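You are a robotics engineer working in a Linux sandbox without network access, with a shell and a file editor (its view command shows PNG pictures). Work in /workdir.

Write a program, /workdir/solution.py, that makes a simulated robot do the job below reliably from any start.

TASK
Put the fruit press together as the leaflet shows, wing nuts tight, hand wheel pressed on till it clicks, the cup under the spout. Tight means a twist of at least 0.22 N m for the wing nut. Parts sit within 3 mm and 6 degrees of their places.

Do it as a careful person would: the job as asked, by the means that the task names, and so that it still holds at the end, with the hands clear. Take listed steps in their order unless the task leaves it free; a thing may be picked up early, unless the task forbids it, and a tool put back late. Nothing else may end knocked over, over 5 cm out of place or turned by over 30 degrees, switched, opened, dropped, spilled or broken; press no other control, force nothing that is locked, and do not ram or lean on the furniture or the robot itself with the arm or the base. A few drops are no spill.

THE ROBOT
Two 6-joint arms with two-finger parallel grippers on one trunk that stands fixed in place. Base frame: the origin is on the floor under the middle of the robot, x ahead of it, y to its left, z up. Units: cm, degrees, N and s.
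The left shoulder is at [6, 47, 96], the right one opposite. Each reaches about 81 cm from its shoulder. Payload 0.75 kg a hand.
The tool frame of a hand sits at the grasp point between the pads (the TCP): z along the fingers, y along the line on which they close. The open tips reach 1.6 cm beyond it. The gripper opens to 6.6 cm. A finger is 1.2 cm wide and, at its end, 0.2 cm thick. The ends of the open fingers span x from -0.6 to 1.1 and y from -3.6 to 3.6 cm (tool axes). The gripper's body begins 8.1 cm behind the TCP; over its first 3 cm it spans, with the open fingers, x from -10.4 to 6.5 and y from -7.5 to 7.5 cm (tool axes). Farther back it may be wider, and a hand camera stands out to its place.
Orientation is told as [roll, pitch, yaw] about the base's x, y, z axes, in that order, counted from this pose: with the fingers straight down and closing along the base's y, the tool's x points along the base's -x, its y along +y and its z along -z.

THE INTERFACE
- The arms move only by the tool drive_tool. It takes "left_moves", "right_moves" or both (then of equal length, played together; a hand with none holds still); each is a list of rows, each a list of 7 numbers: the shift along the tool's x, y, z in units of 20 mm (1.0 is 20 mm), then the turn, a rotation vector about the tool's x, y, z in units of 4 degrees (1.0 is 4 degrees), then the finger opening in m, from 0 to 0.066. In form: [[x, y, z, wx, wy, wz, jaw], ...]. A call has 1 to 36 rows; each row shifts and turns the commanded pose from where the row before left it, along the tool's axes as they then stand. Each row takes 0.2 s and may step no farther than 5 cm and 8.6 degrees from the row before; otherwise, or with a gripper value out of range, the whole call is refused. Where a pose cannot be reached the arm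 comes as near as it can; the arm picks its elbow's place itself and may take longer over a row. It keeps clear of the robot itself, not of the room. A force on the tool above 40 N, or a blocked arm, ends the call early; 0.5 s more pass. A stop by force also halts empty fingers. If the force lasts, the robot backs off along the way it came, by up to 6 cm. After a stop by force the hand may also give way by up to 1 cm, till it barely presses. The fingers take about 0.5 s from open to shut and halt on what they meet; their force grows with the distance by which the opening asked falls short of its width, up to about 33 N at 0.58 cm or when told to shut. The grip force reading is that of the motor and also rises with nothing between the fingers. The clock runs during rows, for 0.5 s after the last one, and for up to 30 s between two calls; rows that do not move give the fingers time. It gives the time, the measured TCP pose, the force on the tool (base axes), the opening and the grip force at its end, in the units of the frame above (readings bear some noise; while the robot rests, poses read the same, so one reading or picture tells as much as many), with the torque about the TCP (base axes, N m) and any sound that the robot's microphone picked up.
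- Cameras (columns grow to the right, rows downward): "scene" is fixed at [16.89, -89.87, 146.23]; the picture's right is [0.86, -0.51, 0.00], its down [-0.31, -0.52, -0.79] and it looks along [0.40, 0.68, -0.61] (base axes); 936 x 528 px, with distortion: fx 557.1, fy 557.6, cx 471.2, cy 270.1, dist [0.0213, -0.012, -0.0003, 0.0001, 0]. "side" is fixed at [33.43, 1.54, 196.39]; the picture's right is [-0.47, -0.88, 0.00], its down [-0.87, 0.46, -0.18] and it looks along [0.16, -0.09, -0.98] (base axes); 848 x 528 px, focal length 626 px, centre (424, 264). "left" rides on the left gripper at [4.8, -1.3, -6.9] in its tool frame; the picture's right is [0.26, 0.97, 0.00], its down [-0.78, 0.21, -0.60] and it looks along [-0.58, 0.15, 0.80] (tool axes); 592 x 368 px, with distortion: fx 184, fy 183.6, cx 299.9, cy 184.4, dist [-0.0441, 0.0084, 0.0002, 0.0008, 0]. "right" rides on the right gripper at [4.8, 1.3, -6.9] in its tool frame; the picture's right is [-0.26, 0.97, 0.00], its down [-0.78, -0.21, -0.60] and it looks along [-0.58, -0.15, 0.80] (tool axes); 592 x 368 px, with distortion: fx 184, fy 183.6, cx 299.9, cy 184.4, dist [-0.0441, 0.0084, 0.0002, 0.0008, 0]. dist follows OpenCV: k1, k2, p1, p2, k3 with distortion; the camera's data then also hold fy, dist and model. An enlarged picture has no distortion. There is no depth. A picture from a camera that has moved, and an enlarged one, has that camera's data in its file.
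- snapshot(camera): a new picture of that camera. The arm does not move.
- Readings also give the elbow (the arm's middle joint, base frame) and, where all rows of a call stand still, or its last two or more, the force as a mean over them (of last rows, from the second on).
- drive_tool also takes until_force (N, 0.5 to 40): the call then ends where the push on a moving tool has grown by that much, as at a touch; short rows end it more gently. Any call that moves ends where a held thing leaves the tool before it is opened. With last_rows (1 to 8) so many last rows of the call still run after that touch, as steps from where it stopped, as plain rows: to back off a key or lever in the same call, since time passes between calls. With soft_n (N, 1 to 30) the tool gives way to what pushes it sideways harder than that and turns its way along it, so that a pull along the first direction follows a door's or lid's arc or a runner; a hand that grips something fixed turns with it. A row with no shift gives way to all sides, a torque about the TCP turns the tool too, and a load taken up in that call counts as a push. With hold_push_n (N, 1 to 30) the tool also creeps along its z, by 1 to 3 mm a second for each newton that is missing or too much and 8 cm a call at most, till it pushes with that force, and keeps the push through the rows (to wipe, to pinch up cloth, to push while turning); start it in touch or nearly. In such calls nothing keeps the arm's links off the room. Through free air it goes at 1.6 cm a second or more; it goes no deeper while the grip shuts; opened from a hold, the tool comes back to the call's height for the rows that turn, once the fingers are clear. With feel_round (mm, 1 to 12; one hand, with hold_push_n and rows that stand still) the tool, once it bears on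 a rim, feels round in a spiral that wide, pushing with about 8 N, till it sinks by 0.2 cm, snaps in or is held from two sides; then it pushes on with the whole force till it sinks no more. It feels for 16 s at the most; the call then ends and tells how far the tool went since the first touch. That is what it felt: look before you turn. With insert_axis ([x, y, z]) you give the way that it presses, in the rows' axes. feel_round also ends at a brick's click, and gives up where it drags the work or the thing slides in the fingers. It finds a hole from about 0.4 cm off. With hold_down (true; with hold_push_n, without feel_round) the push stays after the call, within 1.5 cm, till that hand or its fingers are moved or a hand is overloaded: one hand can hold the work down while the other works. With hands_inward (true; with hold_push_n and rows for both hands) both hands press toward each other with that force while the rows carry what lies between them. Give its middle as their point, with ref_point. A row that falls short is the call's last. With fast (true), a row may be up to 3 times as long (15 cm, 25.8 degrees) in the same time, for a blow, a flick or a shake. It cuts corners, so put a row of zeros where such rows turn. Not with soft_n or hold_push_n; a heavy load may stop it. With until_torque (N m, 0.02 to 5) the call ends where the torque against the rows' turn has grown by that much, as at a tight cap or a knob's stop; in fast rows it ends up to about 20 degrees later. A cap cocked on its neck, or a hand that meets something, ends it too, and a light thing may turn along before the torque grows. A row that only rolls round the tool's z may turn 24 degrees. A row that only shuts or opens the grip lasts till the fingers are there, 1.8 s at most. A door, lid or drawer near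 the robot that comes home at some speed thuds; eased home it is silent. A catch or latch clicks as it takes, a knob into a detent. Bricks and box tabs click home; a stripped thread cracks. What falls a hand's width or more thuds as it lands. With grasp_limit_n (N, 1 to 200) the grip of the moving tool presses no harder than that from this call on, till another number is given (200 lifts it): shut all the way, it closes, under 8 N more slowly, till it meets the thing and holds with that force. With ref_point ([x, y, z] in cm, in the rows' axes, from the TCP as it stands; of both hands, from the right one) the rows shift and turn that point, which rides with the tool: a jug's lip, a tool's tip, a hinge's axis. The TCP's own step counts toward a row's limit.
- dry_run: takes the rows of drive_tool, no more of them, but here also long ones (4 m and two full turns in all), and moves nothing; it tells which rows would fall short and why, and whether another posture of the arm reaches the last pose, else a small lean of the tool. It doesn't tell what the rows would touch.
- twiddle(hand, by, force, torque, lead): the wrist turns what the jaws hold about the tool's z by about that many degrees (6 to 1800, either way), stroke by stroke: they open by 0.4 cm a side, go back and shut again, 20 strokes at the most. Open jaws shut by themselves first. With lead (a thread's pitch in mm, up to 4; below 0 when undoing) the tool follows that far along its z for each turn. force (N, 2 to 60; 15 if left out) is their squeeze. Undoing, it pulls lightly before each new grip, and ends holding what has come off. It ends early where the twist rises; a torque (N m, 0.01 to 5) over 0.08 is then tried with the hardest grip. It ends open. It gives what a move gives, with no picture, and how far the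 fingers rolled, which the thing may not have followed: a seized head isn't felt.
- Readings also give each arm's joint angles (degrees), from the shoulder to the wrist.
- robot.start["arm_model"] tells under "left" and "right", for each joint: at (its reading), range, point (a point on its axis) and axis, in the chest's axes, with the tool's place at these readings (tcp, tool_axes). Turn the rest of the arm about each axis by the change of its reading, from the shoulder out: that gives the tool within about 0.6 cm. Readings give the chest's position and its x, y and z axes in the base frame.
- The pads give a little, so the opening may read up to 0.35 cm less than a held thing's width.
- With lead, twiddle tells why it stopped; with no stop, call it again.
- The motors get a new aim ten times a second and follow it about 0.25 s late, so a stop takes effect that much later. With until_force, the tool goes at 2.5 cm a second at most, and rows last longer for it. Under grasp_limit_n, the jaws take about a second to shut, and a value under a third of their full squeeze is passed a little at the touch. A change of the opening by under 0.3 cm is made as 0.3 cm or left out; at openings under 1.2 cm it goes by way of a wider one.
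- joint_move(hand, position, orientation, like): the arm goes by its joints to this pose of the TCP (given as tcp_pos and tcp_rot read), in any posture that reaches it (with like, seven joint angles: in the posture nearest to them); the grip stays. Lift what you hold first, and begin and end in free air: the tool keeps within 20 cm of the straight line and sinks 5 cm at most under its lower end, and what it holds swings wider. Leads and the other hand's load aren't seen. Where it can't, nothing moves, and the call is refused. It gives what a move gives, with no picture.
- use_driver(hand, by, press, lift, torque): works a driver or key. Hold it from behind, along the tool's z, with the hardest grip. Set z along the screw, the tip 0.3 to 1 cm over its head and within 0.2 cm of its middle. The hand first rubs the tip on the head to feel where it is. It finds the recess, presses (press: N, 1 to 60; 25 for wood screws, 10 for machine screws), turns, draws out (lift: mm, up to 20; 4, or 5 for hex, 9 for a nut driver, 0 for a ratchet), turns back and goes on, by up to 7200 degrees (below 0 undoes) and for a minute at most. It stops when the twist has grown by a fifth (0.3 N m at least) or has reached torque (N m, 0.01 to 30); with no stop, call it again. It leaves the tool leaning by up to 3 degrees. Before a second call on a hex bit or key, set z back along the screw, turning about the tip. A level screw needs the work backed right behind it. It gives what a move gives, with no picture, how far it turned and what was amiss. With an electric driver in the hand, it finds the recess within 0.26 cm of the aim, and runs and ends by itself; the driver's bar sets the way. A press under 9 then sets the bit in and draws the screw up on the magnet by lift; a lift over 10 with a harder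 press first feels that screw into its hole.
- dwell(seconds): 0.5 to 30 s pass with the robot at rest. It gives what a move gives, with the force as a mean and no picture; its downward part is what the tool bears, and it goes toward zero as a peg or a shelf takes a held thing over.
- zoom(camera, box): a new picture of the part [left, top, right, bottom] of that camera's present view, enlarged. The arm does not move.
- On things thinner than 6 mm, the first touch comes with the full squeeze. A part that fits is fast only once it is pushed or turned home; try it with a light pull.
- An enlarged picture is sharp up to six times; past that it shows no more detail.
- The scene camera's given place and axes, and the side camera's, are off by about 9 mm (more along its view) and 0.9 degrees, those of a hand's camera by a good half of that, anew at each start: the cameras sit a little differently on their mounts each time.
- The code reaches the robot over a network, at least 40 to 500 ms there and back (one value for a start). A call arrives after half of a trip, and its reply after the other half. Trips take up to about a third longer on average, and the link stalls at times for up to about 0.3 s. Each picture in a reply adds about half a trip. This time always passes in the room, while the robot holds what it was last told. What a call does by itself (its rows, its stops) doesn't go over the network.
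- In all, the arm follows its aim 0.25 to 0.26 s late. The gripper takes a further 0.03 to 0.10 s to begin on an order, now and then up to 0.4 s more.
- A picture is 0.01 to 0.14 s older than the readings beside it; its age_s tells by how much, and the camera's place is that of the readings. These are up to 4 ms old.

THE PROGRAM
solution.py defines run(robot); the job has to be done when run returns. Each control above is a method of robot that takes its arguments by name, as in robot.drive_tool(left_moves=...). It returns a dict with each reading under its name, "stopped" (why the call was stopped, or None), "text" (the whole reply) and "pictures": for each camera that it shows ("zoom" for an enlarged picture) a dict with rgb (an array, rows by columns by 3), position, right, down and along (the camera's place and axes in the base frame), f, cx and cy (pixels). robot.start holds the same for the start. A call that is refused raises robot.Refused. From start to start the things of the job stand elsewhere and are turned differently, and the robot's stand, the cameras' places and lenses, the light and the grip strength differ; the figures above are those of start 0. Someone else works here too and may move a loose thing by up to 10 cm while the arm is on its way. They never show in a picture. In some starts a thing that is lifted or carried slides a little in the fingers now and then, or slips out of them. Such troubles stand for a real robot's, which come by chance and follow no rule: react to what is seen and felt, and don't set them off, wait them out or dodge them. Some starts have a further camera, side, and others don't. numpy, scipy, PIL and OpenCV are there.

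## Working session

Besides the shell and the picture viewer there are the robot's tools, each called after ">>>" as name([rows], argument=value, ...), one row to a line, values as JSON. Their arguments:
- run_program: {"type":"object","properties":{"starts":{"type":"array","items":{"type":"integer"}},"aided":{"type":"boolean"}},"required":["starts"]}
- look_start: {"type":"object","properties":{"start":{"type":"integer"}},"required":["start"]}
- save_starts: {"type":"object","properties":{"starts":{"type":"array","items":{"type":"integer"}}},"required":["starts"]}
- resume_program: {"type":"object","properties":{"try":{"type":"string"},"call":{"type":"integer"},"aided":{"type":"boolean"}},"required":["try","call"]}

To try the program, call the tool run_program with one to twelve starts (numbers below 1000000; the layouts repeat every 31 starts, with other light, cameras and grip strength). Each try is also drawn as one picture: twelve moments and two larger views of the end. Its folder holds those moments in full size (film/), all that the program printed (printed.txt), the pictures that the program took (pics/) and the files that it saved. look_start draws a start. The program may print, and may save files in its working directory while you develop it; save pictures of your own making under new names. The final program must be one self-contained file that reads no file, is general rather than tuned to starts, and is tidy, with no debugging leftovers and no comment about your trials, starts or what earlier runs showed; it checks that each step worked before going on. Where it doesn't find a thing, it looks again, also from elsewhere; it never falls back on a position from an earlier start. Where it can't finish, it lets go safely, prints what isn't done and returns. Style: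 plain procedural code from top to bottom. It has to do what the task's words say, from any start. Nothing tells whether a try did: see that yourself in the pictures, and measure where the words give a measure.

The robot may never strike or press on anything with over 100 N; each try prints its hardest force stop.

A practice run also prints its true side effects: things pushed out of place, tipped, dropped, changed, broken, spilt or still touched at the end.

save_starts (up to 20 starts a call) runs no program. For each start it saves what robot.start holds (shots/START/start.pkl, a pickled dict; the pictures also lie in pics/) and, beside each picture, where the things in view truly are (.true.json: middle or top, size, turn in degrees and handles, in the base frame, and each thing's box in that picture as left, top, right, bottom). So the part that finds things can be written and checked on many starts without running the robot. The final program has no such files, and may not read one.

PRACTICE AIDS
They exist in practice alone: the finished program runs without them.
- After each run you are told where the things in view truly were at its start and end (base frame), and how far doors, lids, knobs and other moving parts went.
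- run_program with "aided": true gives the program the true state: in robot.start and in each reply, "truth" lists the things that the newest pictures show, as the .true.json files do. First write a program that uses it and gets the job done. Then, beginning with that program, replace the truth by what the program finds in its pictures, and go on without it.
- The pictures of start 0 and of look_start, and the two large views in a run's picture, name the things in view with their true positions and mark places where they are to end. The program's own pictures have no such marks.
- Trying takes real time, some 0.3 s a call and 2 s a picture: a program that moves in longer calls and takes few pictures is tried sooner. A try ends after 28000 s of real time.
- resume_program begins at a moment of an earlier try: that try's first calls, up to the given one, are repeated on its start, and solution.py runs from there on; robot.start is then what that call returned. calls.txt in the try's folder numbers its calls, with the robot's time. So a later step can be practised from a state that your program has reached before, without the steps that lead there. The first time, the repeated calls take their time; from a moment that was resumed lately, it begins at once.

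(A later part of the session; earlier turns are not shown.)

```bash
cd /workdir/dev; cat src/g_search.py src/h_plan.py
```

```text
# ---------------------------------------------------------------- finding things on the table

TABLE_COLOUR = [5.0, 0.28, 0.33]
COLOURS = {'green': ([-1.1, -0.9, -0.15], [0.6, 0.3, 0.2]), 'slate': ([-1.0, -0.5, -0.5], [0.4, 0.15, 0.15]),
           'red': ([-0.3, 1.0, -0.25], [0.5, 0.4, 0.2]), 'brass': ([-0.4, 0.0, 0.7], [0.6, 0.2, 0.3]),
           'oak': ([-0.6, 0.3, 0.36], [0.4, 0.15, 0.25]), 'pale': ([0.35, -0.27, -0.32], [0.4, 0.1, 0.1]),
           'enamel': ([-0.2, -0.25, -0.3], [0.6, 0.1, 0.12])}
WORK_AREA = np.array([[22.0, -70.0], [92.0, 72.0]])
CELL = 6


def open_sight(view, height):
    """Where, on a coarse grid of the picture, the camera sees down to that height, and the points it sees there."""
    C, lens = place(view.camera, view.stance), view.lens
    uv = np.stack(np.meshgrid(*[np.arange(0, n, CELL, dtype=float) for n in lens.size]), -1)
    xy = (uv - lens.centre) / lens.f
    for _ in range(3):
        xy += (uv - project(lens, np.dstack([xy, np.ones(xy.shape[:2])]))) / lens.f
    rays = np.dstack([xy, np.ones(xy.shape[:2])]) @ C[:3, :3].T
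    points = C[:3, 3] + rays * (height - C[2, 3]) / np.minimum(rays[..., 2:], -1e-3)
    sight = np.all((points[..., :2] > WORK_AREA[0] - 10) & (points[..., :2] < WORK_AREA[1] + 10), -1)
    sight[sight] = ~hidden_by(screens(view.camera, view.stance), C[:3, 3], points[sight])
    return sight, points


def likeness(view, colour, level):
    """How near each pixel comes to the colour, which is told against that of the table."""
    if 'table' not in view.maps:
        sight, points = open_sight(view, TABLE)
        sight &= (np.abs(points[..., 0] - 58) < 20) & (np.abs(points[..., 1]) < 55)
        view.maps['table'] = np.median(view.image[::CELL, ::CELL][sight], 0) if sight.sum() > 150 else TABLE_COLOUR
    if (colour, level) not in view.maps:
        mean, spread = np.array(COLOURS[colour], np.float32)
        view.maps[colour, level] = cv2.pyrDown(likeness(view, colour, level - 1)) if level else np.exp(
            -0.5 * np.sum(((view.image - np.float32(view.maps['table']) - mean) / spread) ** 2, -1))
    return view.maps[colour, level]


def evidence(kind, tries, views, sights, blur, marks):
    """How well the kind's colour and edges show at each of the poses tried, over all views that see it."""
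    total, weight = np.zeros(len(tries)), np.full(len(tries), 0.6)
    for view, sight in zip(views, sights):
        T = inverse(place(view.camera, view.stance)) @ tries
        k = np.nonzero(sample(cv2.dilate(sight, np.ones((9, 9))), project(view.lens, T[None, :, :3, 3]) / CELL)[0])[0]
        if not len(k):
            continue
        R, t = np.swapaxes(T[k, :3, :3], 1, 2), T[k, None, :3, 3]
        level = int(np.clip(np.log2(blur * view.lens.f[0] / max(np.median(t[..., 2]), 5)), 0, 4))
        uv, halo = project(view.lens, kind.spots @ R + t), project(view.lens, kind.halo @ R + t)
        seen, like = sample(sight, uv / CELL), likeness(view, kind.colour, level)
        score = np.mean(seen * (sample(like, uv / 2 ** level) - sample(like, halo / 2 ** level).mean(1, keepdims=True)), 1)
        if marks:
            points = seen_from(kind.marks[:marks], -np.einsum('kij,kj->ki', R, t[:, 0])) @ R + t
            uv = project(view.lens, points)
            along = unit(project(view.lens, points + 0.05 * kind.marks[:marks, 3:6] @ R) - uv)
            score += 2 * seen.mean(1) * grain_match(view, level, uv, along).mean(1)
        total[k] += score
        weight[k] += seen.mean(1)
    for thing in world.things:
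        if thing.kind is kind:
            total[distance(kind, apply(inverse(place(thing)), tries[:, :3, :3] @ kind.middle + tries[:, :3, 3])) < 0.9] = 0
    return total / weight


def laid(kind, states):
    """Poses on the table for rows of x, y, yaw and the number of the way to lie."""
    places = pose(turns(2, states[:, 2]), np.c_[states[:, :2], np.full(len(states), TABLE)])
    return places @ np.array(kind.rests)[states[:, 3].astype(int)]


def search(kind, views, area=WORK_AREA, ways=(0,)):
    """The likeliest poses of the kind within the area, best first, each with its score."""
    height = TABLE + max(apply(kind.rests[0], kind.spots)[:, 2].mean() - 1, 0.1)
    sights = [open_sight(view, height)[0].astype(np.float32) for view in views]
    n = int(np.clip(np.prod(area[1] - area[0]) * 2, 4000, 20000))
    states = np.c_[world.random.uniform(*area, (n, 2)), world.random.uniform(-kind.swing, kind.swing, n), world.random.choice(ways, n)]
    scores = evidence(kind, laid(kind, states), views, sights, 0.7, 0)
    for keep, blur, turn in ((40, 1.0, 1), (24, 0.7, 0.4), (16, 0.5, 0.15), (10, 0.3, 0.08), (6, 0.15, 0.04), (6, 0.1, 0.02)):
        states = np.repeat(states[peaks(states, scores, keep)], 50, 0)
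        change = world.random.normal(size=(len(states), 3)) * [blur, blur, turn * kind.swing * min(4 / kind.radius, 1) ** 0.5]
        change *= world.random.uniform(0, 1.3, (len(states), 1))
        change[::50] = 0
        states[:, :3] += change
        scores = evidence(kind, laid(kind, states), views, sights, blur, 100 if kind.radius < 10 else 250)
    best = peaks(states, scores, 3, 3.5)
    return list(zip(laid(kind, states[best]), scores[best]))


def peaks(states, scores, count, apart=1.5):
    scores, best = scores.copy(), []
    while len(best) < count and scores.max() > -np.inf:
        best.append(scores.argmax())
        scores[(norm(states[:, :2] - states[best[-1], :2]) < apart) & (states[:, 3] == states[best[-1], 3])] = -np.inf
    return best


# ---------------------------------------------------------------- choosing grips and ways

PARK = np.array([0.0, -40, 110, 0, 70, 0])
NEUTRAL = np.array([0.0, 0, 90, 0, 0, 0])
REACHES = np.array([1.2, 1.2, 0.9, 0.4, 0.5, 0.2])
PAD_X_OFFSET = 0.38
TIGHT, ROOMY, LEAST_SPARE = 0.12, 1.8, 0.5
NO_WAY = Record(cost=np.inf)


def grips(point, width, tilts, azimuth=0.0, depth=0.8, cost=0.0, spare=1.4, floor=-9.0, frame=np.eye(4), up=np.zeros(3)):
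    """Tool poses in a part's frame that close along its y (turned by azimuth), with the camera below or above.
    They may be meant for a part that lies with the direction up on top."""
    found = []
    for tilt in tilts:
        for side in (0, 180):
            R = turns(2, azimuth) @ turns(1, 180 - tilt) @ turns(2, side)
            T = pose(R, point - R @ [PAD_X_OFFSET, 0, depth])
            short = floor - apply(T, [(-0.11, 0, 1.6), (0.85, 0, 1.6)])[:, 2].min()
            T = shifted(T, R[:, 2] * short / R[2, 2]) if short > 0 else T
            found.append(Record(T=frame @ T, width=width, opening=min(width + spare, 6.6), cost=cost + abs(tilt) / 45, up=up))
    return found


TILTS = (0, 12, 24, 33, 42, 50, 58, 66, 74, 82, 90)
ROUND = [at(yaw=a) for a in range(0, 360, 12)]
HALVES = [at(), at(yaw=180)]
STRAINER.alike, STRAINER.grips = ROUND, grips([0, 0, 2.25], 1.58, TILTS[:9], depth=0.9, spare=2)
HOOP.alike, HOOP.grips = ROUND, grips([0, 5.68, 0.7], 1.84, range(-56, 57, 8), depth=1.05, floor=0.35)
WHEEL.alike = [at(yaw=a) for a in range(0, 360, 90)]
WHEEL.grips = [g for a in range(0, 90, 10) for g in grips([0, 0, 1.9], 2.6, TILTS[:8], a, 1.0, spare=2)]
CUP.alike, CUP.grips = ROUND, grips([0, 0, 2.2], 5.2, TILTS[2:9], depth=0.9)
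SLEEVE.alike = ROUND + [at(z=SLEEVE_LENGTH) @ pose(turns(0, 180)) @ T for T in ROUND]
SLEEVE.grips = (grips([0, 0, 4.8], 2.0, TILTS, depth=0.7, spare=2) +
                [g for a in (0, 4, 8) for g in grips([0, 0, 5.6], 2.0, range(30, 58, 3), a, 1.25, 4)] +
                grips([0, -1.8, 1.0], 2.0, range(0, 49, 8), 90, 1.0, 3, 2, floor=0.3, frame=inverse(SLEEVE.rests[1])))
YOKE.alike = HALVES
YOKE.grips = [g for a in range(0, 180, 15) for g in grips([0, 0, 7.8], 1.26, TILTS[4:], a, 0.7, spare=2.4) +
              grips([0, 0, 10.0], 0.94, TILTS[-2:], a, 0.9, 2, 2.4)]
STAVE.alike = HALVES + [at(z=STAVE_LENGTH) @ pose(turns(0, 180)) @ T for T in HALVES]
STAVE.grips = (grips([0, 0, 7.8], 1.0, TILTS, depth=0.6) + grips([-0.8, 0, 8.3], 1.0, TILTS[1:], depth=1.0, cost=1) +
               grips([0, 0, 8.0], 2.8, TILTS, 90, 0.9, 0.5, 1.2) + grips([0, 0, 8.5], 2.8, TILTS[2:], 90, 1.2, 1.2, 1.2) +
               grips([-1.05, 0, 8.4], 1.0, TILTS[3:], depth=1.2, cost=2.5) +
               [g for skew in (-27, -19, 19, 27) for g in grips([0, 0, 8.4], 2.85, TILTS[6:], 90 + skew, 1.15, 9 + abs(skew) / 7, 1.2)] +
               grips([0, -3.4, 0.5], 2.8, range(0, 49, 8), 90, 1.3, 3, floor=0.25, frame=inverse(STAVE.rests[1])))
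NUT.alike = HALVES
LEANS = (0, 10, -10, 20, -20, 28, -28, 35, -35, 40, -40, 45, -45, 50, -50)
NUT.square_grips = (grips([0, -0.55, 0.84], 3.6, LEANS, 90, 0, 0, 1.2, 0.25, inverse(FLAT), Y) +
                    grips([0, -0.2, 0.66], 3.6, LEANS, 90, 0, 0, 1.2, 0.25, inverse(PRONE), PRONE[2, :3]) +
                    [g for side in (1, -1) for g in grips([0, -0.55, 0.84], 3.6, LEANS, 90, 0, 0, 1, 0.78, inverse(FLAT @ at(yaw=8 * side)),
                                                          (FLAT @ at(yaw=20 * side))[2, :3])])
NUT.grips = NUT.square_grips + [g for skew, x, y in ((10, 0, -0.55), (20, 0, -0.55), (30, -0.4, -0.15), (40, -0.4, -0.15)) for side in (1, -1)
                                for g in grips([x * side, y, 0.84], 3.6, LEANS, 90 + skew * side, 0, 1 + skew / 9, 1.4, 0.25, inverse(FLAT), Y)]
NUT.grips += grips([0, 0.35, 0.84], 1.3, LEANS, 0, 0, 4, 1.8, 0.25, inverse(FLAT), Y)


def spot(places, path, costs=0.0, **traits):
    """Where a part stands or is to stand: poses that will do, the shifts that lead out of there and any swings made there."""
    places = np.array(places)
    usual = dict(homes=places, rim=0.0, deep_enough=np.inf, anchor=world.base, arms=world.arms, grips=None, company=[], daring=0.0, finish=None, swings=[])
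    where = Record(places=places, path=np.array(path, float), costs=costs + np.zeros(len(places)), known={}, **{**usual, **traits})
    where.origin = place(where.anchor)
    return where


def slide_out(way):
    return [Z * 0.45 + way / 2, Z * 0.45 + way, Z * 2.5 + way * 1.15]


def way_up(kind, T):
    """Shifts that lift a part off the table: straight up, or first out from under the press."""
    press, outward = scenery(shapes_of([world.base])), unit((apply(T, kind.middle) - place(world.base)[:3, 3]) * [1, 1, 0])
    paths = [[Z * 1.2, Z * 3.2], slide_out(outward * 2.6), slide_out(outward * 4.5)]
    free = [clearance([(kind, shifted(T, path[-1] + Z * z)) for z in (0, 1, 2)], press, 0.3) > 0.2 for path in paths]
    return paths[np.argmax(free)]


def resting_spot(kind, T, company=(), daring=0.0):
    racks = [rack for rack in world.things if rack.kind is RACK and distance(RACK, apply(inverse(place(rack)), [apply(T, kind.middle) - Z * 4.3]))[0] < 0.7]
    traits = dict(anchor=racks[0], rim=RACK_DEPTH, deep_enough=0.85) if racks and kind is STAVE else {}
    path = way_up(kind, T) if T[2, 3] < TABLE + 4 else [Z * 1.2, Z * 3.2]
    return spot([T @ S for S in kind.alike], path, company=list(company), daring=daring, **traits)


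def room():
    T = at(*place(world.base)[:2, 3], TABLE)
    return [(TABLE_TOP, T), (WALL, T), (TRUNK, np.eye(4))]


def strain(arm, q):
    """How awkward postures are; infinite for those that the arm can't take."""
    _, shoulder, elbow, roll, bend, twist = np.moveaxis(q - world.x[arm.error], -1, 0)
    cost = ((np.maximum(45 - elbow, 0) / 9) ** 2 + np.maximum(28 - np.abs(bend), 0) / 8 + (roll / 100) ** 2 +
            (twist / 130) ** 2 + np.maximum(bend - 105, 0) / 8 + np.maximum(shoulder - 65, 0) / 2)
    return np.where((excess(arm, q) == 0) & (np.abs(bend) > 5), cost, np.inf)


def joints_for(arm, T, near=NEUTRAL):
    return backward(arm, shifted(T, -world.x[arm.stand]), near)


def tool_at(arm, q):
    return shifted(forward(arm, q), world.x[arm.stand])


def room_left(arm, q, opening, others, daring=0.0):
    """The clearance of the fingers, or that of the rest of the arm less what it needs on top."""
    shapes = arm_shapes(arm, q, opening)
    if abs(q[4]) > 70 and clearance(shapes[2:3], scenery(shapes[4:5]), 1.0) < 0.5:
        return -1.0
    least = clearance(shapes[:1], others, 1.0 - daring, -daring)
    return daring + (clearance(shapes[1:5], others, least + 0.5, -daring) - 0.5 if least > -daring else least)


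def reaches(where, arm, grip):
    """Tool poses, postures and their costs for each of the spot's poses."""
    key = arm, grip
    if key not in where.known:
        tools = where.places @ grip.T
        Q = joints_for(arm, tools)
        costs = where.costs + strain(arm, Q)
        for motion in [at(*where.path[-1]), *where.swings] if costs.min() < np.inf else []:
            out = joints_for(arm, motion @ tools, Q)
            costs = np.maximum(costs, where.costs + (np.maximum(45 - out[:, 2], 0) / 9) ** 2)
            costs[(excess(arm, out) > 0) | (np.abs(out - Q).max(1) > 90)] = np.inf
        where.known[key] = tools, Q, costs
    return where.known[key]


def squeeze_cost(room):
    return 3 * (1 - room) ** 2 + 10 * max(0.45 - room, 0) if room > TIGHT else np.inf


def try_stance(thing, where, arm, grip, k):
    """What it costs the arm to have that grip on the thing in the spot's k-th pose, and how it gets away."""
    if 'others' not in where.known:
        where.known['others'] = scenery(shapes_of([t for t in world.things if t is not thing and not t.hand]) + room() + where.company)
    others, (tool, q, cost) = where.known['others'], [column[k] for column in reaches(where, arm, grip)]
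    least = room_left(arm, q, grip.width, others, where.daring)
    for motion in [at(*shift) for shift in where.path] + where.swings:
        if least > TIGHT:
            least = min(least, room_left(arm, joints_for(arm, motion @ tool, q), grip.width, others, where.daring))
    if least <= TIGHT:
        return NO_WAY
    stance = way_out(arm, q, grip, others, scenery([(thing.kind, where.places[k])]), least, where.daring)
    return Record(cost=cost + stance.cost, q=q, index=k, way=stance.way, opening=stance.opening, spot=where)


def stance_at(thing, where, arm, grip, limit=np.inf):
    """The best posture, at a cost under the limit, in which the arm has that grip on the thing at the spot."""
    costs, best = reaches(where, arm, grip)[2], NO_WAY
    for k in np.argsort(costs)[:72]:
        if costs[k] >= min(best.cost, limit) - 0.3:
            break
        key = arm, grip, k
        if key not in where.known:
            where.known[key] = try_stance(thing, where, arm, grip, k)
        if where.known[key].cost < min(best.cost - 0.2, limit):
            best = where.known[key]
    return best


def way_out(arm, q, grip, others, own, least=1.0, daring=0.0):
    """The best opening and way for the hand to draw back from its own part, past the others."""
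    T = tool_at(arm, q)
    best = Record(cost=np.inf, way=-4.5 * T[:3, 2], opening=grip.width + LEAST_SPARE)
    for opening, extra in ((grip.opening, 0), (grip.width + LEAST_SPARE, 1.5)):
        most = min(least, room_left(arm, q, opening, others, daring)) if extra + squeeze_cost(least) < best.cost else 0
        for way in (-T[:3, 2], unit(Z - T[:3, 2]), Z) if most > daring or extra else ():
            if extra + squeeze_cost(most) > best.cost - 0.3:
                break
            back = joints_for(arm, shifted(T, np.outer([0.7, 1.5, 3, 4.5], way)), q)
            tight = most if excess(arm, back).max() <= excess(arm, q) and np.abs(back - q).max() < 35 else 0
            for posture in back:
                if tight > TIGHT:
                    tight = min(tight, room_left(arm, posture, opening, others, daring) + 0.05, room_left(arm, posture, opening, own, daring) + 0.25)
            if extra + squeeze_cost(tight) < best.cost - 0.1:
                best = Record(cost=extra + squeeze_cost(tight), way=way * 4.5, opening=opening)
    return best


def choices(thing, spots, limit=np.inf, count=1, arms=None):
    """The best few pairs of arm and grip that serve at all of the spots, best first."""
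    every = spots[0].grips or thing.kind.grips
    suited = [grip for grip in every if (spots[-1].places[:, 2, :3] @ grip.up).max() > 0.98]
    pairs = [([reaches(where, arm, grip)[2].min() for where in spots], arm, grip) for arm in arms or spots[0].arms for grip in suited or every]
    found = []
    for bounds, arm, grip in sorted(pairs, key=lambda pair: sum(pair[0]) + pair[2].cost):
        cost, stances = sum(bounds) + grip.cost, []
        if cost >= limit:
            break
        for where, bound in zip(spots, bounds):
            if cost < limit:
                stances.append(stance_at(thing, where, arm, grip, limit - cost + bound))
                cost += stances[-1].cost - bound
        if cost < limit:
            found.append(Record(cost=cost, thing=thing, arm=arm, grip=grip, put=stances[0], take=stances[-1]))
            found.sort(key=lambda move: move.cost)
            limit = found[count - 1].cost - 0.4 if len(found) >= count else limit
    return found[:count]


def best_move(thing, spots, limit=np.inf):
    """The move from the last of the spots to the first."""
    return (choices(thing, spots, limit) or [NO_WAY])[0]


def free_places(thing, wishes, company=()):
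    """Empty places on the table for the thing, sorted by how well one of the moves in each list of wishes serves there."""
    kind, press = thing.kind, place(world.base)[:3, 3]
    grid = np.array([(x, y, TABLE) for x in np.arange(press[0] - 21.5, press[0] + 16, 2) for y in np.arange(-44, 45, 2)])
    shapes = shapes_of([t for t in world.things if t is not thing and not t.hand]) + list(company)
    space = np.min([distance(m, apply(inverse(T), grid + Z * z)) for m, T in shapes for z in (0.3, 2.5, 6)], 0)
    space = np.minimum(space - min(np.abs(np.r_[kind.low[:2], kind.high[:2]])), grid[:, 0] - press[0] + 23)
    grid, space = grid[space > 1.1], space[space > 1.1]
    yaws = [0] if len(kind.alike) >= len(ROUND) else range(0, 360 if kind is NUT else 180, 20)
    places = np.vstack([pose(turns(2, np.full(len(grid), yaw)), grid) for yaw in yaws]) @ kind.rests[0]
    costs = np.tile(8 / space, len(yaws))
    for moves in wishes:
        tools = [places[:, None] @ np.array(kind.alike) @ move.grip.T for move in moves]
        costs = costs + np.min([move.cost + strain(move.arm, joints_for(move.arm, T)).min(1) for move, T in zip(moves, tools)], 0)
    others = scenery(shapes)
    while costs.min() < np.inf:
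        T = places[costs.argmin()]
        costs[(norm(places[:, :3, 3] - T[:3, 3]) < 4.5) & (norm(places[:, :3, 0] - T[:3, 0]) < 0.4)] = np.inf
        if clearance([(kind, T)], others, 1.1) > 1.0:
            yield resting_spot(kind, T, company, 0.3 * (kind is NUT))


def relay(thing, source, target, puts, limit, company=()):
    """The cheapest pair of moves by way of a free place on the table, told as its first move at the cost of both."""
    best = NO_WAY
    takes = [move for arm in world.arms for move in choices(thing, [source], count=len(puts) + 1, arms=[arm])]
    for stop in islice(free_places(thing, [puts, takes], company), 12 if limit < np.inf else 60) if takes else []:
        second = best_move(thing, [target, stop], limit - 6)
        first = best_move(thing, [stop, source], limit - 5 - second.cost) if second is not NO_WAY else NO_WAY
        if first is not NO_WAY:
            best = first
            best.cost = limit = first.cost + second.cost + 4
        if limit < puts[0].cost + 9:
            break
    return best


def next_move(things, target, daring=0.0):
    """The move that takes one of the things to the target, or else to a place on the table from where one does."""
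    sources, best = [(thing, resting_spot(thing.kind, place(thing), daring=daring)) for thing in things], NO_WAY
    for thing, source in sources:
        best = min(best, best_move(thing, [target, source], best.cost), key=lambda move: move.cost)
    for count in (5, 40):
        if best is NO_WAY or count == 5 and best.cost > best_move(things[0], [target]).cost + 8:
            puts = choices(things[0], [target], count=count)
            for thing, source in sorted(sources, key=lambda s: best_move(s[0], s[1:]).cost)[:2] if puts else []:
                best = min(best, relay(thing, source, target, puts, best.cost), key=lambda move: move.cost)
    return best


def aside_move(thing, kept_free=()):
    """A move to a place on the table from where the part can be fetched when the press stands built round it."""
    target = thing.kind.seat()
    for count, daring in ((5, 0), (40, 0), (40, 0.25), (40, 0.5), (40, 0.75)):
        source, puts = resting_spot(thing.kind, place(thing), daring=daring), choices(thing, [target], count=count)
        move = relay(thing, source, target, puts, np.inf, [(BUILT, place(world.base)), *kept_free]) if puts else NO_WAY
        if move is not NO_WAY:
            break
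    return move


def small_parts():
    return [thing for thing in world.things if thing.kind in (SLEEVE, NUT, WHEEL, CUP) and not thing.seated]


def rescuing_move(kind):
    """A move that takes a part which is needed later from where the growing press would shut it in."""
    for thing in small_parts() if kind in (STRAINER, STAVE) else []:
        if norm(gap(place(thing), place(world.base))[:2]) < 25:
            later = best_move(thing, [resting_spot(thing.kind, place(thing), [(BUILT, place(world.base))])])
            if later.cost > 7 and later.cost >= best_move(thing, [resting_spot(thing.kind, place(thing))]).cost + 3:
                move = aside_move(thing)
                if move is not NO_WAY:
                    return move
    return NO_WAY


def clearing_move(things, seat_for):
    """A move that takes away another part which leaves the things no room."""
    places = [place(things[0])[:3, 3], place(world.base)[:3, 3] * [1, 0, 1] - X * 16]
    for other in sorted(set(small_parts()) - set(things), key=lambda other: norm(place(other)[:3, 3] - places).min())[:5]:
        world.things.remove(other)
        wish = next_move(things, seat_for())
        world.things.append(other)
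        if wish is not NO_WAY:
            move = aside_move(other, [(ELBOW_ROOM, at(*stance.spot.places[0][:2, 3], TABLE)) for stance in (wish.take, wish.put)])
            if move is not NO_WAY:
                return move
    return NO_WAY


def moving_shapes(arm, q):
    shapes = arm_shapes(arm, q, arm.opening)
    return shapes[:5] + ([(arm.held.kind, tool_at(arm, q) @ own_pose(arm.held))] if arm.held else [])


def hindrances(arm):
    other = world.arms[arm is world.arms[0]]
    return scenery(shapes_of([t for t in world.things if t is not arm.held]) + room() +
                   arm_shapes(other, true_joints(other), other.opening))


def raised(arm, q, height):
    """The posture with the tool at least that high, drawn in as far as the arm's length calls for."""
    T = tool_at(arm, q)
    T[2, 3] = max(T[2, 3], height)
    wrist = T[:3, 3] - T[:3, 2] * HAND - arm.shoulder
    too_far = norm(wrist[:2]) - np.sqrt(max(58.5 ** 2 - wrist[2] ** 2, 100))
    T[:2, 3] -= unit(wrist[:2]) * max(too_far, 0)
    return np.clip(joints_for(arm, T, q), LOWEST + world.x[arm.error], HIGHEST + world.x[arm.error])


def open_air(arm, start, others):
    """The nearest posture well clear of everything that the tool can go to in a straight line."""
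    T, least = tool_at(arm, start), clearance(moving_shapes(arm, start), others, ROOMY)
    inward = unit((arm.shoulder - T[:3, 3]) * [1, 1, 0])
    ways = [Z, -T[:3, 2], Z - T[:3, 2], 3 * Z + inward, Z + inward] + [apply(at(yaw=a), inward + Z / 2) for a in range(0, 360, 40)]
    best, cost = start, 12 * (ROOMY - least)
    for way in ways:
        q, worst = start, least
        for length in np.arange(1.0, min(cost, 14)):
            last, q = q, joints_for(arm, shifted(T, unit(way) * length), q)
            room = clearance(moving_shapes(arm, q), others, ROOMY)
            worst = min(worst, room)
            if excess(arm, q) > excess(arm, last) or np.abs(q - last).max() > 25 or worst < min(least - 0.15, 0.5):
                break
            if length + 12 * (ROOMY - room) + 8 * (least - worst) < cost:
                best, cost = q, length + 12 * (ROOMY - room) + 8 * (least - worst)
    return best


def joint_path(a, b, steps):
    """Postures from a to b. Where the wrist passes through straight the forearm can't be steered, so it stops rolling."""
    shares = np.linspace(0, 1, steps + 1)
    path = a + np.outer(shares, b - a)
    if a[4] * b[4] < 0:
        free = np.cumsum(np.r_[0, 0.02 + np.clip(np.abs(path[1:, 4] + path[:-1, 4]) / 16 - 1, 0, 1)])
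        lag = (shares - free / free[-1]) * (b[3] - a[3])
        path += np.outer(lag, [0, 0, 0, -1, 0, 1])
    return path


def route(arm, start, goal, others):
    """Postures that lead from start to goal clear of everything: straight, over the top, or found by trial."""
    ends = [(tool_at(arm, q)[:3, 3], clearance(moving_shapes(arm, q), others, 2.0)) for q in (start, goal)]
    leeway = max(0.5, excess(arm, start), excess(arm, goal)) + 0.01

    def passable(a, b, margin):
        steps = 2 + int(np.abs(b - a) @ REACHES / 2.5)
        if min(abs(a[4]), abs(b[4])) < 10 and abs(b[3] - a[3]) > 30 + 2 * abs(b[4] - a[4]) or a[4] * b[4] < 0 and abs(b[4] - a[4]) < 20 < abs(b[3] - a[3]):
            return False
        for q in joint_path(a, b, steps)[1:][world.random.permutation(steps)]:
            tcp = tool_at(arm, q)[:3, 3]
            need = min([margin] + [least - 0.4 + 0.06 * margin * norm(tcp - p) for p, least in ends])
            if excess(arm, q) > leeway or clearance(moving_shapes(arm, q), others, margin) < need:
                return False
        return True

    for margin in (2.5, 1.5):
        for way in [[]] + [[raised(arm, start, z), raised(arm, goal, z)] for z in (88, 94, 100, 106, 112, 120)]:
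            stops = [start] + way + [goal]
            if all(passable(a, b, margin) for a, b in zip(stops, stops[1:])):
                return [b for a, b in zip(stops, stops[1:]) if np.abs(b - a).max() > 0.01]
    trees = [[start]], [[goal]]
    for k in range(800):
        own, aim = trees[k % 2], (start + goal + PARK) / 3 + world.random.normal(size=6) * 35
        path = min(own, key=lambda path: np.abs(path[-1] - aim) @ REACHES)
        q = path[-1] + (aim - path[-1]) * min(world.random.uniform(3, 25) / (np.abs(aim - path[-1]) @ REACHES), 1)
        if passable(path[-1], q, 1.5):
            own.append(path + [q])
            rest = min(trees[1 - k % 2], key=lambda path: np.abs(path[-1] - q) @ REACHES)
            if passable(q, rest[-1], 1.5):
                left, stops = (own[-1] + rest[::-1])[::-1 if k % 2 else 1], []
                while len(left) > 1:
                    left = left[next(i for i in range(len(left) - 1, 0, -1) if i == 1 or passable(left[0], left[i], 1.5)):]
                    stops.append(left[0])
                return stops
    raise Setback('there is no free way for the arm')


# ---------------------------------------------------------------- where the parts belong

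def seat(home, alike, rim, path=None, askew=((0, 0, 0, 0, 0),), anchor=None, **traits):
    """The spot of a part whose home lies that far under a rim. Rows of askew hold a rise, a turn and their cost."""
    anchor = anchor or world.base
    home = place(anchor) @ home
    return spot([home @ pose(rot(row[1:4]), Z * row[0]) @ S for row in askew for S in alike], path or [Z * (rim + 0.6) / 2, Z * (rim + 0.6)],
                np.repeat([row[4] for row in askew], len(alike)), homes=[home @ S for _ in askew for S in alike], rim=rim, anchor=anchor, **traits)


def strainer_seat():
    return seat(at(z=TRAY_FLOOR), ROUND, POCKET_TOP - TRAY_FLOOR)


def hoop_seat():
    return seat(at(z=HOOP_HOME), ROUND, TRAY_FLOOR + STAVE_LENGTH - HOOP_HOME)


def sleeve_seat(side=1):
    return seat(at(0, side * POST_Y, COLUMN_TOP), ROUND, POST_TOP - COLUMN_TOP)


def yoke_seat():
    return seat(at(z=YOKE_HOME, yaw=90), HALVES, POST_TOP - YOKE_HOME - BEAM_LOW)


def cup_seat():
    return seat(at(PAD_X, 0, PAD_TOP), ROUND, 0, slide_out(-X * 2.6))


def pocket_seat(k, company=()):
    askew = [(up, x, y, yaw, 1.7 * up + (abs(x) + abs(y) + abs(yaw)) / 2) for up in (0, 0.8)
             for x in (0, -4, 4) for y in (0, -4, 4, -8, 8)[:5 if up else 3] for yaw in (0, -4, 4)]
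    return seat(pocket(k), HALVES, POCKET_TOP - TRAY_FLOOR, askew=askew, deep_enough=0.85,
                company=[(STAVE, place(world.base) @ pocket(j)) for j in company if j != k])


def pocket(k):
    return at(yaw=18 + 36 * k) @ at(POCKET_RADIUS, 0, TRAY_FLOOR, 90)


def pocket_order():
    """Far pockets come first, in the order in which their staves hinder each other least."""
    stave = Record(kind=STAVE)

    @lru_cache(maxsize=None)
    def effort(k, neighbours):
        return min(best_move(stave, [pocket_seat(k, neighbours)], 32).cost, 60) ** 2

    def total(order):
        return sum(effort(k, frozenset(order[:i]) & {(k + 1) % 10, (k - 1) % 10}) for i, k in enumerate(order))

    return min(permutations((0, 9, 1, 8)), key=total) + (2, 7, 3, 6, 4, 5)
```

```bash
cd /workdir/dev; cat src/i_motion.py src/j_look.py
```

```text
# ---------------------------------------------------------------- moving the arms
# The joints are soft: a command has to lead its joint by the sag and, the way it moves, by the friction.

def call(control, **arguments):
    try:
        reply = getattr(world.robot, control)(**arguments)
    except world.robot.Refused:
        raise Setback('the robot refused a move')
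    for arm in world.arms:
        q = read_joints(arm, reply)
        loosen(arm, np.abs(q - arm.q))
        arm.q, arm.opening = q, reply[arm.name + '_finger_gap']
    return reply


def bracing(arm, q, force, lever=np.zeros(3)):
    """How far the commands have to lead the joints for the tool to give that force at that lever from the TCP."""
    return np.degrees(np.degrees(force @ about(jacobian(arm, q), lever)[:3]) / 100 / STIFFNESS)


def sag_and_friction(arm, q):
    T = forward(arm, q)
    r = norm((T[:3, 3] - 14 * T[:3, 2] - arm.shoulder)[:2])
    load = bracing(arm, q, Z * arm.held.kind.weight) if arm.held else 0
    return np.array([0, -0.024 * r, -0.7, 0, -0.15, 0]) + load, np.array([0.25, 0.0145 * r, 0.45, 0.3, 0.35, 0.3])


def follow_up(arm, aim, reply):
    """Note the new command. After a stop the robot has set its own, which is known only roughly."""
    if np.abs(aim - arm.q).max() > 90:
        aim = backward(arm, forward(arm, aim), arm.q)
    arm.aim, arm.astray = (arm.q, True) if reply['stopped'] else (aim, arm.astray)
    thing = arm.held
    if thing and arm.opening < 0.08:
        lose(thing)
        raise Setback(f'the {thing.kind.name} slipped out of the fingers')
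    if thing and abs(arm.opening - arm.width) > 0.45:
        arm.width = arm.opening
        raise Setback(f'the {thing.kind.name} has turned in the fingers')


def swing_to(arm, aim):
    """Go by the joints; this also makes the command known exactly."""
    T = forward(arm, aim)
    angles = Rotation.from_matrix(T[:3, :3] @ FINGERS_DOWN).as_euler('xyz', degrees=True)
    reply = call('joint_move', hand=arm.name, position=T[:3, 3].tolist(), orientation=angles.tolist(),
                 like=np.insert(aim * arm.mirror, 2, 0).tolist())
    arm.astray = False
    follow_up(arm, aim, reply)


def drive(arm, aims, may_stop=False, **options):
    """Send the command through these postures, a row for each, or more rows where the way is long."""
    path = [arm.aim]
    for aim in np.clip(aims, *END_STOPS):
        step = gap(forward(arm, path[-1]), forward(arm, aim))
        path.extend(np.linspace(path[-1], aim, 2 + int(max(norm(step[:3]) / 4.6, norm(step[3:]) / 8)))[1:])
    for some in np.array_split(path[1:], 1 + (len(path) - 2) // 36):
        poses = forward(arm, np.vstack([arm.aim, some]))
        rows = [[*step[:3, 3] / 2, *rotvec(step[:3, :3]) / 4, arm.jaw / 100] for step in inverse(poses[:-1]) @ poses[1:]]
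        reply = call('drive_tool', **{arm.name + '_moves': np.array(rows).tolist()}, **options)
        follow_up(arm, some[-1], reply)
        if reply['stopped'] and not may_stop:
            raise Bump('the arm met something on its way')
    return reply


def aims_for(arm, postures):
    """The commands that bring the joints through these true postures."""
    last = true_joints(arm)
    unseen, aims = last - arm.q - arm.bias, []
    lead = arm.aim - arm.q - arm.bias - sag_and_friction(arm, arm.q)[0]
    for q in postures:
        sag, friction = sag_and_friction(arm, q)
        lead = np.clip(lead + 4 * (q - last), -friction, friction)
        aims.append(q - unseen + sag + lead)
        last = q
    return np.array(aims)


def run_up(arm, goal, way):
    """Draw back along way and come to the goal afresh, so that every joint's friction acts the same each time."""
    q = joints_for(arm, goal, true_joints(arm))
    back = joints_for(arm, shifted(goal, way), q) - q
    back = np.where(back < 0, -1, 1) * np.maximum(np.abs(back), 0.2)
    sag, friction = sag_and_friction(arm, q)
    aim, lead = q - true_joints(arm) + arm.q + sag + arm.bias, -np.sign(back) * friction
    drive(arm, [aim + back * share - lead for share in (0.7, 1, 1)] + [aim + back * share + lead for share in np.linspace(1, 0, 6)])


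def correction(arm, miss, point):
    """The turn of the joints that makes up for a miss of that point of the hand."""
    J = about(jacobian(arm, arm.q), point - tool_pose(arm)[:3, 3]) * np.array([[5], [5], [5], [1], [1], [1]])
    return np.linalg.solve(J.T @ J + 0.05 * np.eye(6), J.T @ (miss * [5, 5, 5, 1, 1, 1]))


def learn(arm, miss, point):
    bias = arm.bias + correction(arm, miss, point)
    arm.bias = bias * 3.5 / max(np.abs(bias).max(), 3.5)


def rest(arm):
    return drive(arm, [arm.q + sag_and_friction(arm, arm.q)[0] + arm.bias] * 2)


def postures_to(arm, goals, pace):
    """Postures along straight lines through the tool poses, at most pace apart."""
    q, T, postures = true_joints(arm), tool_pose(arm), []
    for goal in goals:
        step = gap(T, goal)
        n = 1 + int(max(norm(step[:3]) / pace, norm(step[3:]) / 4))
        for k in range(n):
            q = joints_for(arm, nudged(T, step * (k + 1) / n), q)
            postures.append(q)
        T = goal
    return postures


def glide(arm, *goals, pace=0.5):
    drive(arm, aims_for(arm, postures_to(arm, goals, pace)))


def set_jaws(arm, opening, **options):
    arm.jaw = opening
    drive(arm, [arm.q + sag_and_friction(arm, arm.q)[0] + arm.bias] * 3, **options)


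def shut(arm, force=200):
    """Close the jaws while the arm keeps its command, and any push that goes with it."""
    arm.jaw = 0
    return drive(arm, [arm.aim] * 5, True, grasp_limit_n=force)


def easing(n):
    """Shares of a way for n rows that begin and end slowly."""
    shares = np.cumsum(np.minimum(np.minimum(np.arange(n), np.arange(n)[::-1]) * 0.4 + 0.3, 1))
    return shares / shares[-1]


def sweep(arm, stops):
    """Go through the postures by the joints, easing into and out of each."""
    postures = [true_joints(arm)]
    for stop in stops:
        path = joint_path(postures[-1], stop, 60)
        steps = np.array([gap(A, B) for A, B in zip(forward(arm, path[:-1]), forward(arm, path[1:]))])
        length = np.r_[0, np.cumsum(np.max([norm(steps[:, :3]) / 4.2, norm(steps[:, 3:]) / 7.2, np.abs(np.diff(path, axis=0)).max(1) / 12], 0))]
        postures.extend(np.array([np.interp(easing(int(length[-1]) + 3) * length[-1], length, angles) for angles in path.T]).T)
    arm.bias = np.zeros(6)
    drive(arm, aims_for(arm, postures[1:]))


def travel(arm, goal):
    """Take the arm out into the open, and on to the open air next to the goal."""
    for _ in range(3):
        others = hindrances(arm)
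        start = open_air(arm, true_joints(arm), others)
        stops = route(arm, start, open_air(arm, goal, others), others)
        if np.abs(start - true_joints(arm)).max() > 0.01:
            glide(arm, tool_at(arm, start), pace=0.8)
        if arm.astray:
            with suppress(Setback):
                swing_to(arm, np.clip(arm.q + sag_and_friction(arm, arm.q)[0], LOWEST, HIGHEST))
        if stops:
            sweep(arm, stops)
        if not stops or np.abs(true_joints(arm) - stops[-1]).max() < 20:
            return
    raise Setback('the arm took another posture')


def other_arm(arm):
    return world.arms[arm is world.arms[0]]


def parked(arm):
    return np.abs(arm.q - PARK).max() < 5


def park(arm):
    if not parked(arm):
        travel(arm, PARK + world.x[arm.error])


# ---------------------------------------------------------------- looking

OUTLOOKS = np.array([[10.0, -19, 102, 0, 107, -48], [17, -1, 87, 0, 107, -58], [56, 10, 58, 0, 91, 21], [50, -12, 89, 0, 79, 11]])
LOOSE_PARTS = [YOKE, WHEEL, HOOP, STRAINER, CUP, NUT, NUT, SLEEVE, SLEEVE]


def take_view(camera, points=None):
    """A new picture, enlarged round the points if there are any."""
    if points is None:
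        picture = world.robot.snapshot(camera=camera.name)['pictures'][camera.name]
    else:
        size = camera.lens.size
        uv = np.clip(project(camera.lens, apply(inverse(place(camera)), points)), 0, size)
        extent = size * np.clip(np.max(np.ptp(uv, axis=0) / size), 1 / 6, 1)
        corner = np.clip((uv.min(0) + uv.max(0) - extent) / 2, 0, size - extent)
        picture = world.robot.zoom(camera=camera.name, box=np.r_[corner, corner + extent].round().tolist())['pictures']['zoom']
    world.P[camera.slot, camera.slot] += np.diag(np.repeat([0.004, 0.015] if camera.hand else [0.01, 0.003], 3) ** 2)
    return make_view(camera, picture)


def fit(thing, view, least=0.45):
    """Measure the thing and believe the result if its edges agree; None if the view does not show it."""
    found = measure(thing, view)
    if found and found.count > 30:
        if found.quality > least and found.surprise < 7:
            believe(found)
            return True
        return False


def ball(centre, radius):
    return centre + radius * np.vstack([np.eye(3), -np.eye(3)])


def outline(kind, T, margin=1.15):
    return apply(T, kind.middle + (kind.skin[::7] - kind.middle) * margin)


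def shows(camera, thing, stance=None):
    """How many of the thing's marks the camera sees, counted up to a hundred."""
    return len(visible_marks(thing, camera, camera.lens, stance or present_stance(), 100)[0])


def agreement(thing, T, views, sigma=STANDING):
    """How well the thing's edges agree with the views if it lies at about T."""
    before = thing.T, world.x.copy(), world.P.copy()
    reseat(thing, T, sigma)
    fits = [found for found in (measure(thing, view) for view in views) if found and found.count > 30]
    thing.T, world.x, world.P = before
    return np.average([found.quality for found in fits], weights=[found.scale for found in fits]) if fits else 0


def turn_nut(nut, views):
    """A lying nut rolls onto one wing or the other and a standing one spins: see which of its poses fits best."""
    T, sigma = place(nut), [0.25, 0.25, 0.02, 0.1, 0.1, 6]
    if abs(wrap(lean(T), 180)) < 20:
        poses, sigma = [T @ at(yaw=a) for a in range(0, 180, 20)], [0.1, 0.1, 0.15, 1, 1, 8]
    else:
        ground = at(*T[:2, 3], TABLE, heading(T[:3, 2]) + 90) @ at(y=-0.9)
        poses = [max(ground @ rest @ np.array(NUT.alike), key=lambda other: np.sum(other * T)) for rest in NUT.rests[:4]]
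    best = max(poses, key=lambda other: agreement(nut, other, views, sigma))
    if norm(gap(T, best)[3:]) > 10:
        reseat(nut, best, sigma)


def look(thing, landmarks, points, cameras, play):
    """Measure the thing and the landmarks round the points, allowing it that play if it does not fit at once.
    Tells whether it is there, or None if no camera sees its place."""
    views = [take_view(camera, points) for camera in cameras if shows(camera, thing) > 35]
    for view in views:
        for landmark in landmarks:
            fit(landmark, view)
    if thing.kind is NUT and not thing.hand:
        turn_nut(thing, views)
    verdicts = [fit(thing, view) for view in views]
    if verdicts.count(False) > verdicts.count(True):
        doubt(thing, play)
        verdicts = [fit(thing, view, 0.52) for view in views]
    return verdicts.count(True) >= verdicts.count(False) if any(verdict is not None for verdict in verdicts) else None


def fixed_cameras():
    return [camera for camera in world.cameras if not camera.hand]


def sees(camera, points, stance=None, but=None):
    """The share of the points that lie in the camera's open view."""
    stance = stance or present_stance()
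    C = place(camera, stance)
    return np.mean(in_picture(camera.lens, apply(inverse(C), points)) & ~hidden_by(screens(camera, stance, but), C[:3, 3], points))


def watch(arm, points, but=None, across=np.zeros(3)):
    """Take the hand to where its camera has the points in open view, if possible looking across that direction."""
    centre, size = points.mean(0), norm(points - points.mean(0)).max()
    azimuth, dip, roll, far = [g.ravel() for g in np.meshgrid(range(0, 360, 20), (10, 25, 40, 55, 70, 85), range(0, 360, 45), (15, 23, 34))]
    sight = turns(2, azimuth) @ turns(1, 90 + dip)
    R = sight @ turns(2, roll) @ turns(1, 18)
    Q = joints_for(arm, pose(R, centre - sight[:, :, 2] * (far + size)[:, None] - R @ arm.camera.T[:3, 3]))
    costs = strain(arm, Q) + norm(Q - arm.q) / 150 + far / 12 + 4 * (sight[:, :, 2] @ across) ** 2 + (not across.any()) * (85 - dip) / 40
    mate = other_arm(arm)
    others, mates, best = hindrances(arm), scenery(arm_shapes(mate, true_joints(mate), mate.opening)), (np.inf, None)
    for k in np.argsort(costs)[:300]:
        if costs[k] < best[0] and all(clearance(moving_shapes(arm, Q[k]), near, room + 1) > room for near, room in ((mates, 6.5), (others, 3.5))):
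            seen = sees(arm.camera, points, {**present_stance(), arm.name: (Q[k] - world.x[arm.error], arm.opening)}, but)
            if seen > 0.4 and costs[k] + 8 * (1 - seen) < best[0]:
                best = costs[k] + 8 * (1 - seen), Q[k]
    if best[1] is not None:
        travel(arm, best[1])
        rest(arm)
    return best[1] is not None


def free_arms(point):
    return sorted([arm for arm in world.arms if not arm.held], key=lambda arm: norm(point - arm.shoulder))


def find(thing, views, area=WORK_AREA, ways=(0,)):
    """Search the views for the thing and look closer at what may be it. If it is there, it joins the world's things."""
    kind, wary, others = thing.kind, len(ways) > 1, scenery(shapes_of(world.things))
    for T, score in search(kind, views, area, ways):
        if score < 0.35:
            break
        frame, spots = ball(apply(T, kind.middle), kind.radius + 2.5), apply(T, kind.spots)
        if not any(sees(camera, spots) > 0.7 for camera in world.cameras if camera.hand or not wary):
            any(watch(arm, spots) for arm in free_arms(T[:3, 3]))
        close = [take_view(camera, frame) for camera in world.cameras if sees(camera, spots) > 0.7] or views
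        guesses = [search(kind, close, T[:2, 3] + [[-3, -3], [3, 3]], [way])[0] for way in ways]
        T, score = max(guesses, key=lambda guess: wary and guess[1] + 3 * agreement(thing, guess[0], close))
        before = world.x, world.P.copy()
        reseat(thing, T, STANDING)
        world.things.append(thing)
        verdicts = [fit(thing, view, (0.6 if view.camera.hand else 0.5) if wary else 0.42) for view in close]
        if score > 0.55 and verdicts.count(True) >= max(verdicts.count(False), 1) and clearance(shapes_of([thing]), others, 0, -0.5) > -0.5:
            return True
        world.things.pop()
        world.x, world.P = before
    return False


def overview(move):
    """Pictures of the whole table from the fixed cameras and from several postures of each free arm."""
    views = [take_view(camera) for camera in fixed_cameras()]
    for arm in free_arms(np.zeros(3)):
        for q in OUTLOOKS * arm.mirror:
            move(arm, q)
            views.append(take_view(arm.camera))
            fit(arm.fingers, views[-1])
        move(arm, PARK)
    return views


def locate(thing):
    """Find a lost thing: near where it was, then from other sides, then anywhere."""
    centre, ways = thing.T[:3, 3], range(len(thing.kind.rests))
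    ground = at(*centre[:2], TABLE + 1)
    area, frame = centre[:2] + [[-14, -14], [14, 14]], apply(ground, ring(13 + thing.kind.radius / 2, 0))
    patch, views = apply(ground, ring(4, 0) + ring(10, 0)), []
    for arm in [None] + free_arms(centre) if centre.any() else []:
        if arm is None or watch(arm, patch):
            views += [take_view(camera, frame) for camera in world.cameras if sees(camera, patch) > 0.2]
            if find(thing, views, area, ways):
                return True
    for arm in free_arms(centre):
        park(arm)
    return find(thing, overview(travel), WORK_AREA, ways)


def add_thing(kind, T, sigma):
    world.things.append(new_thing(kind, T, sigma))
    return world.things[-1]


def find_base(views):
    guesses = sorted([search(BASE, [view])[0] + (view,) for view in views], key=lambda guess: -guess[1])
    world.base = add_thing(BASE, guesses[0][0], [6, 6, 0.02, 0.1, 0.1, 8])
    if sum(bool(fit(world.base, view, 0.4)) for _, _, view in guesses) < 2:
        raise Setback('the press was not found')


def survey():
    """Look over the table from all sides and find the press and its parts."""
    for arm in world.arms:
        swing_to(arm, (arm.q + PARK) / 2)
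        swing_to(arm, PARK)
    views = overview(swing_to)
    find_base(views)
    press = place(world.base)[:2, 3]
    T, score = search(LEAFLET, views, press + [[12, -25], [32, 25]])[0]
    add_thing(LEAFLET, T if score > 0.6 else at(press[0] + 18, press[1], TABLE), STANDING)
    for kind in [FULL_RACK] * 2 + LOOSE_PARTS:
        thing = new_thing(kind, np.eye(4), STANDING)
        if find(thing, views):
            for view in views if kind is not NUT else []:
                fit(thing, view, 0.5)
            if kind is FULL_RACK:
                thing.kind = RACK
                for slot in RACK_SLOTS:
                    add_thing(STAVE, place(thing) @ slot, [0.3, 0.3, 0.03, 1, 1, 2])
        else:
            reseat(thing, np.eye(4), STANDING)
            world.lost.append(thing)
```

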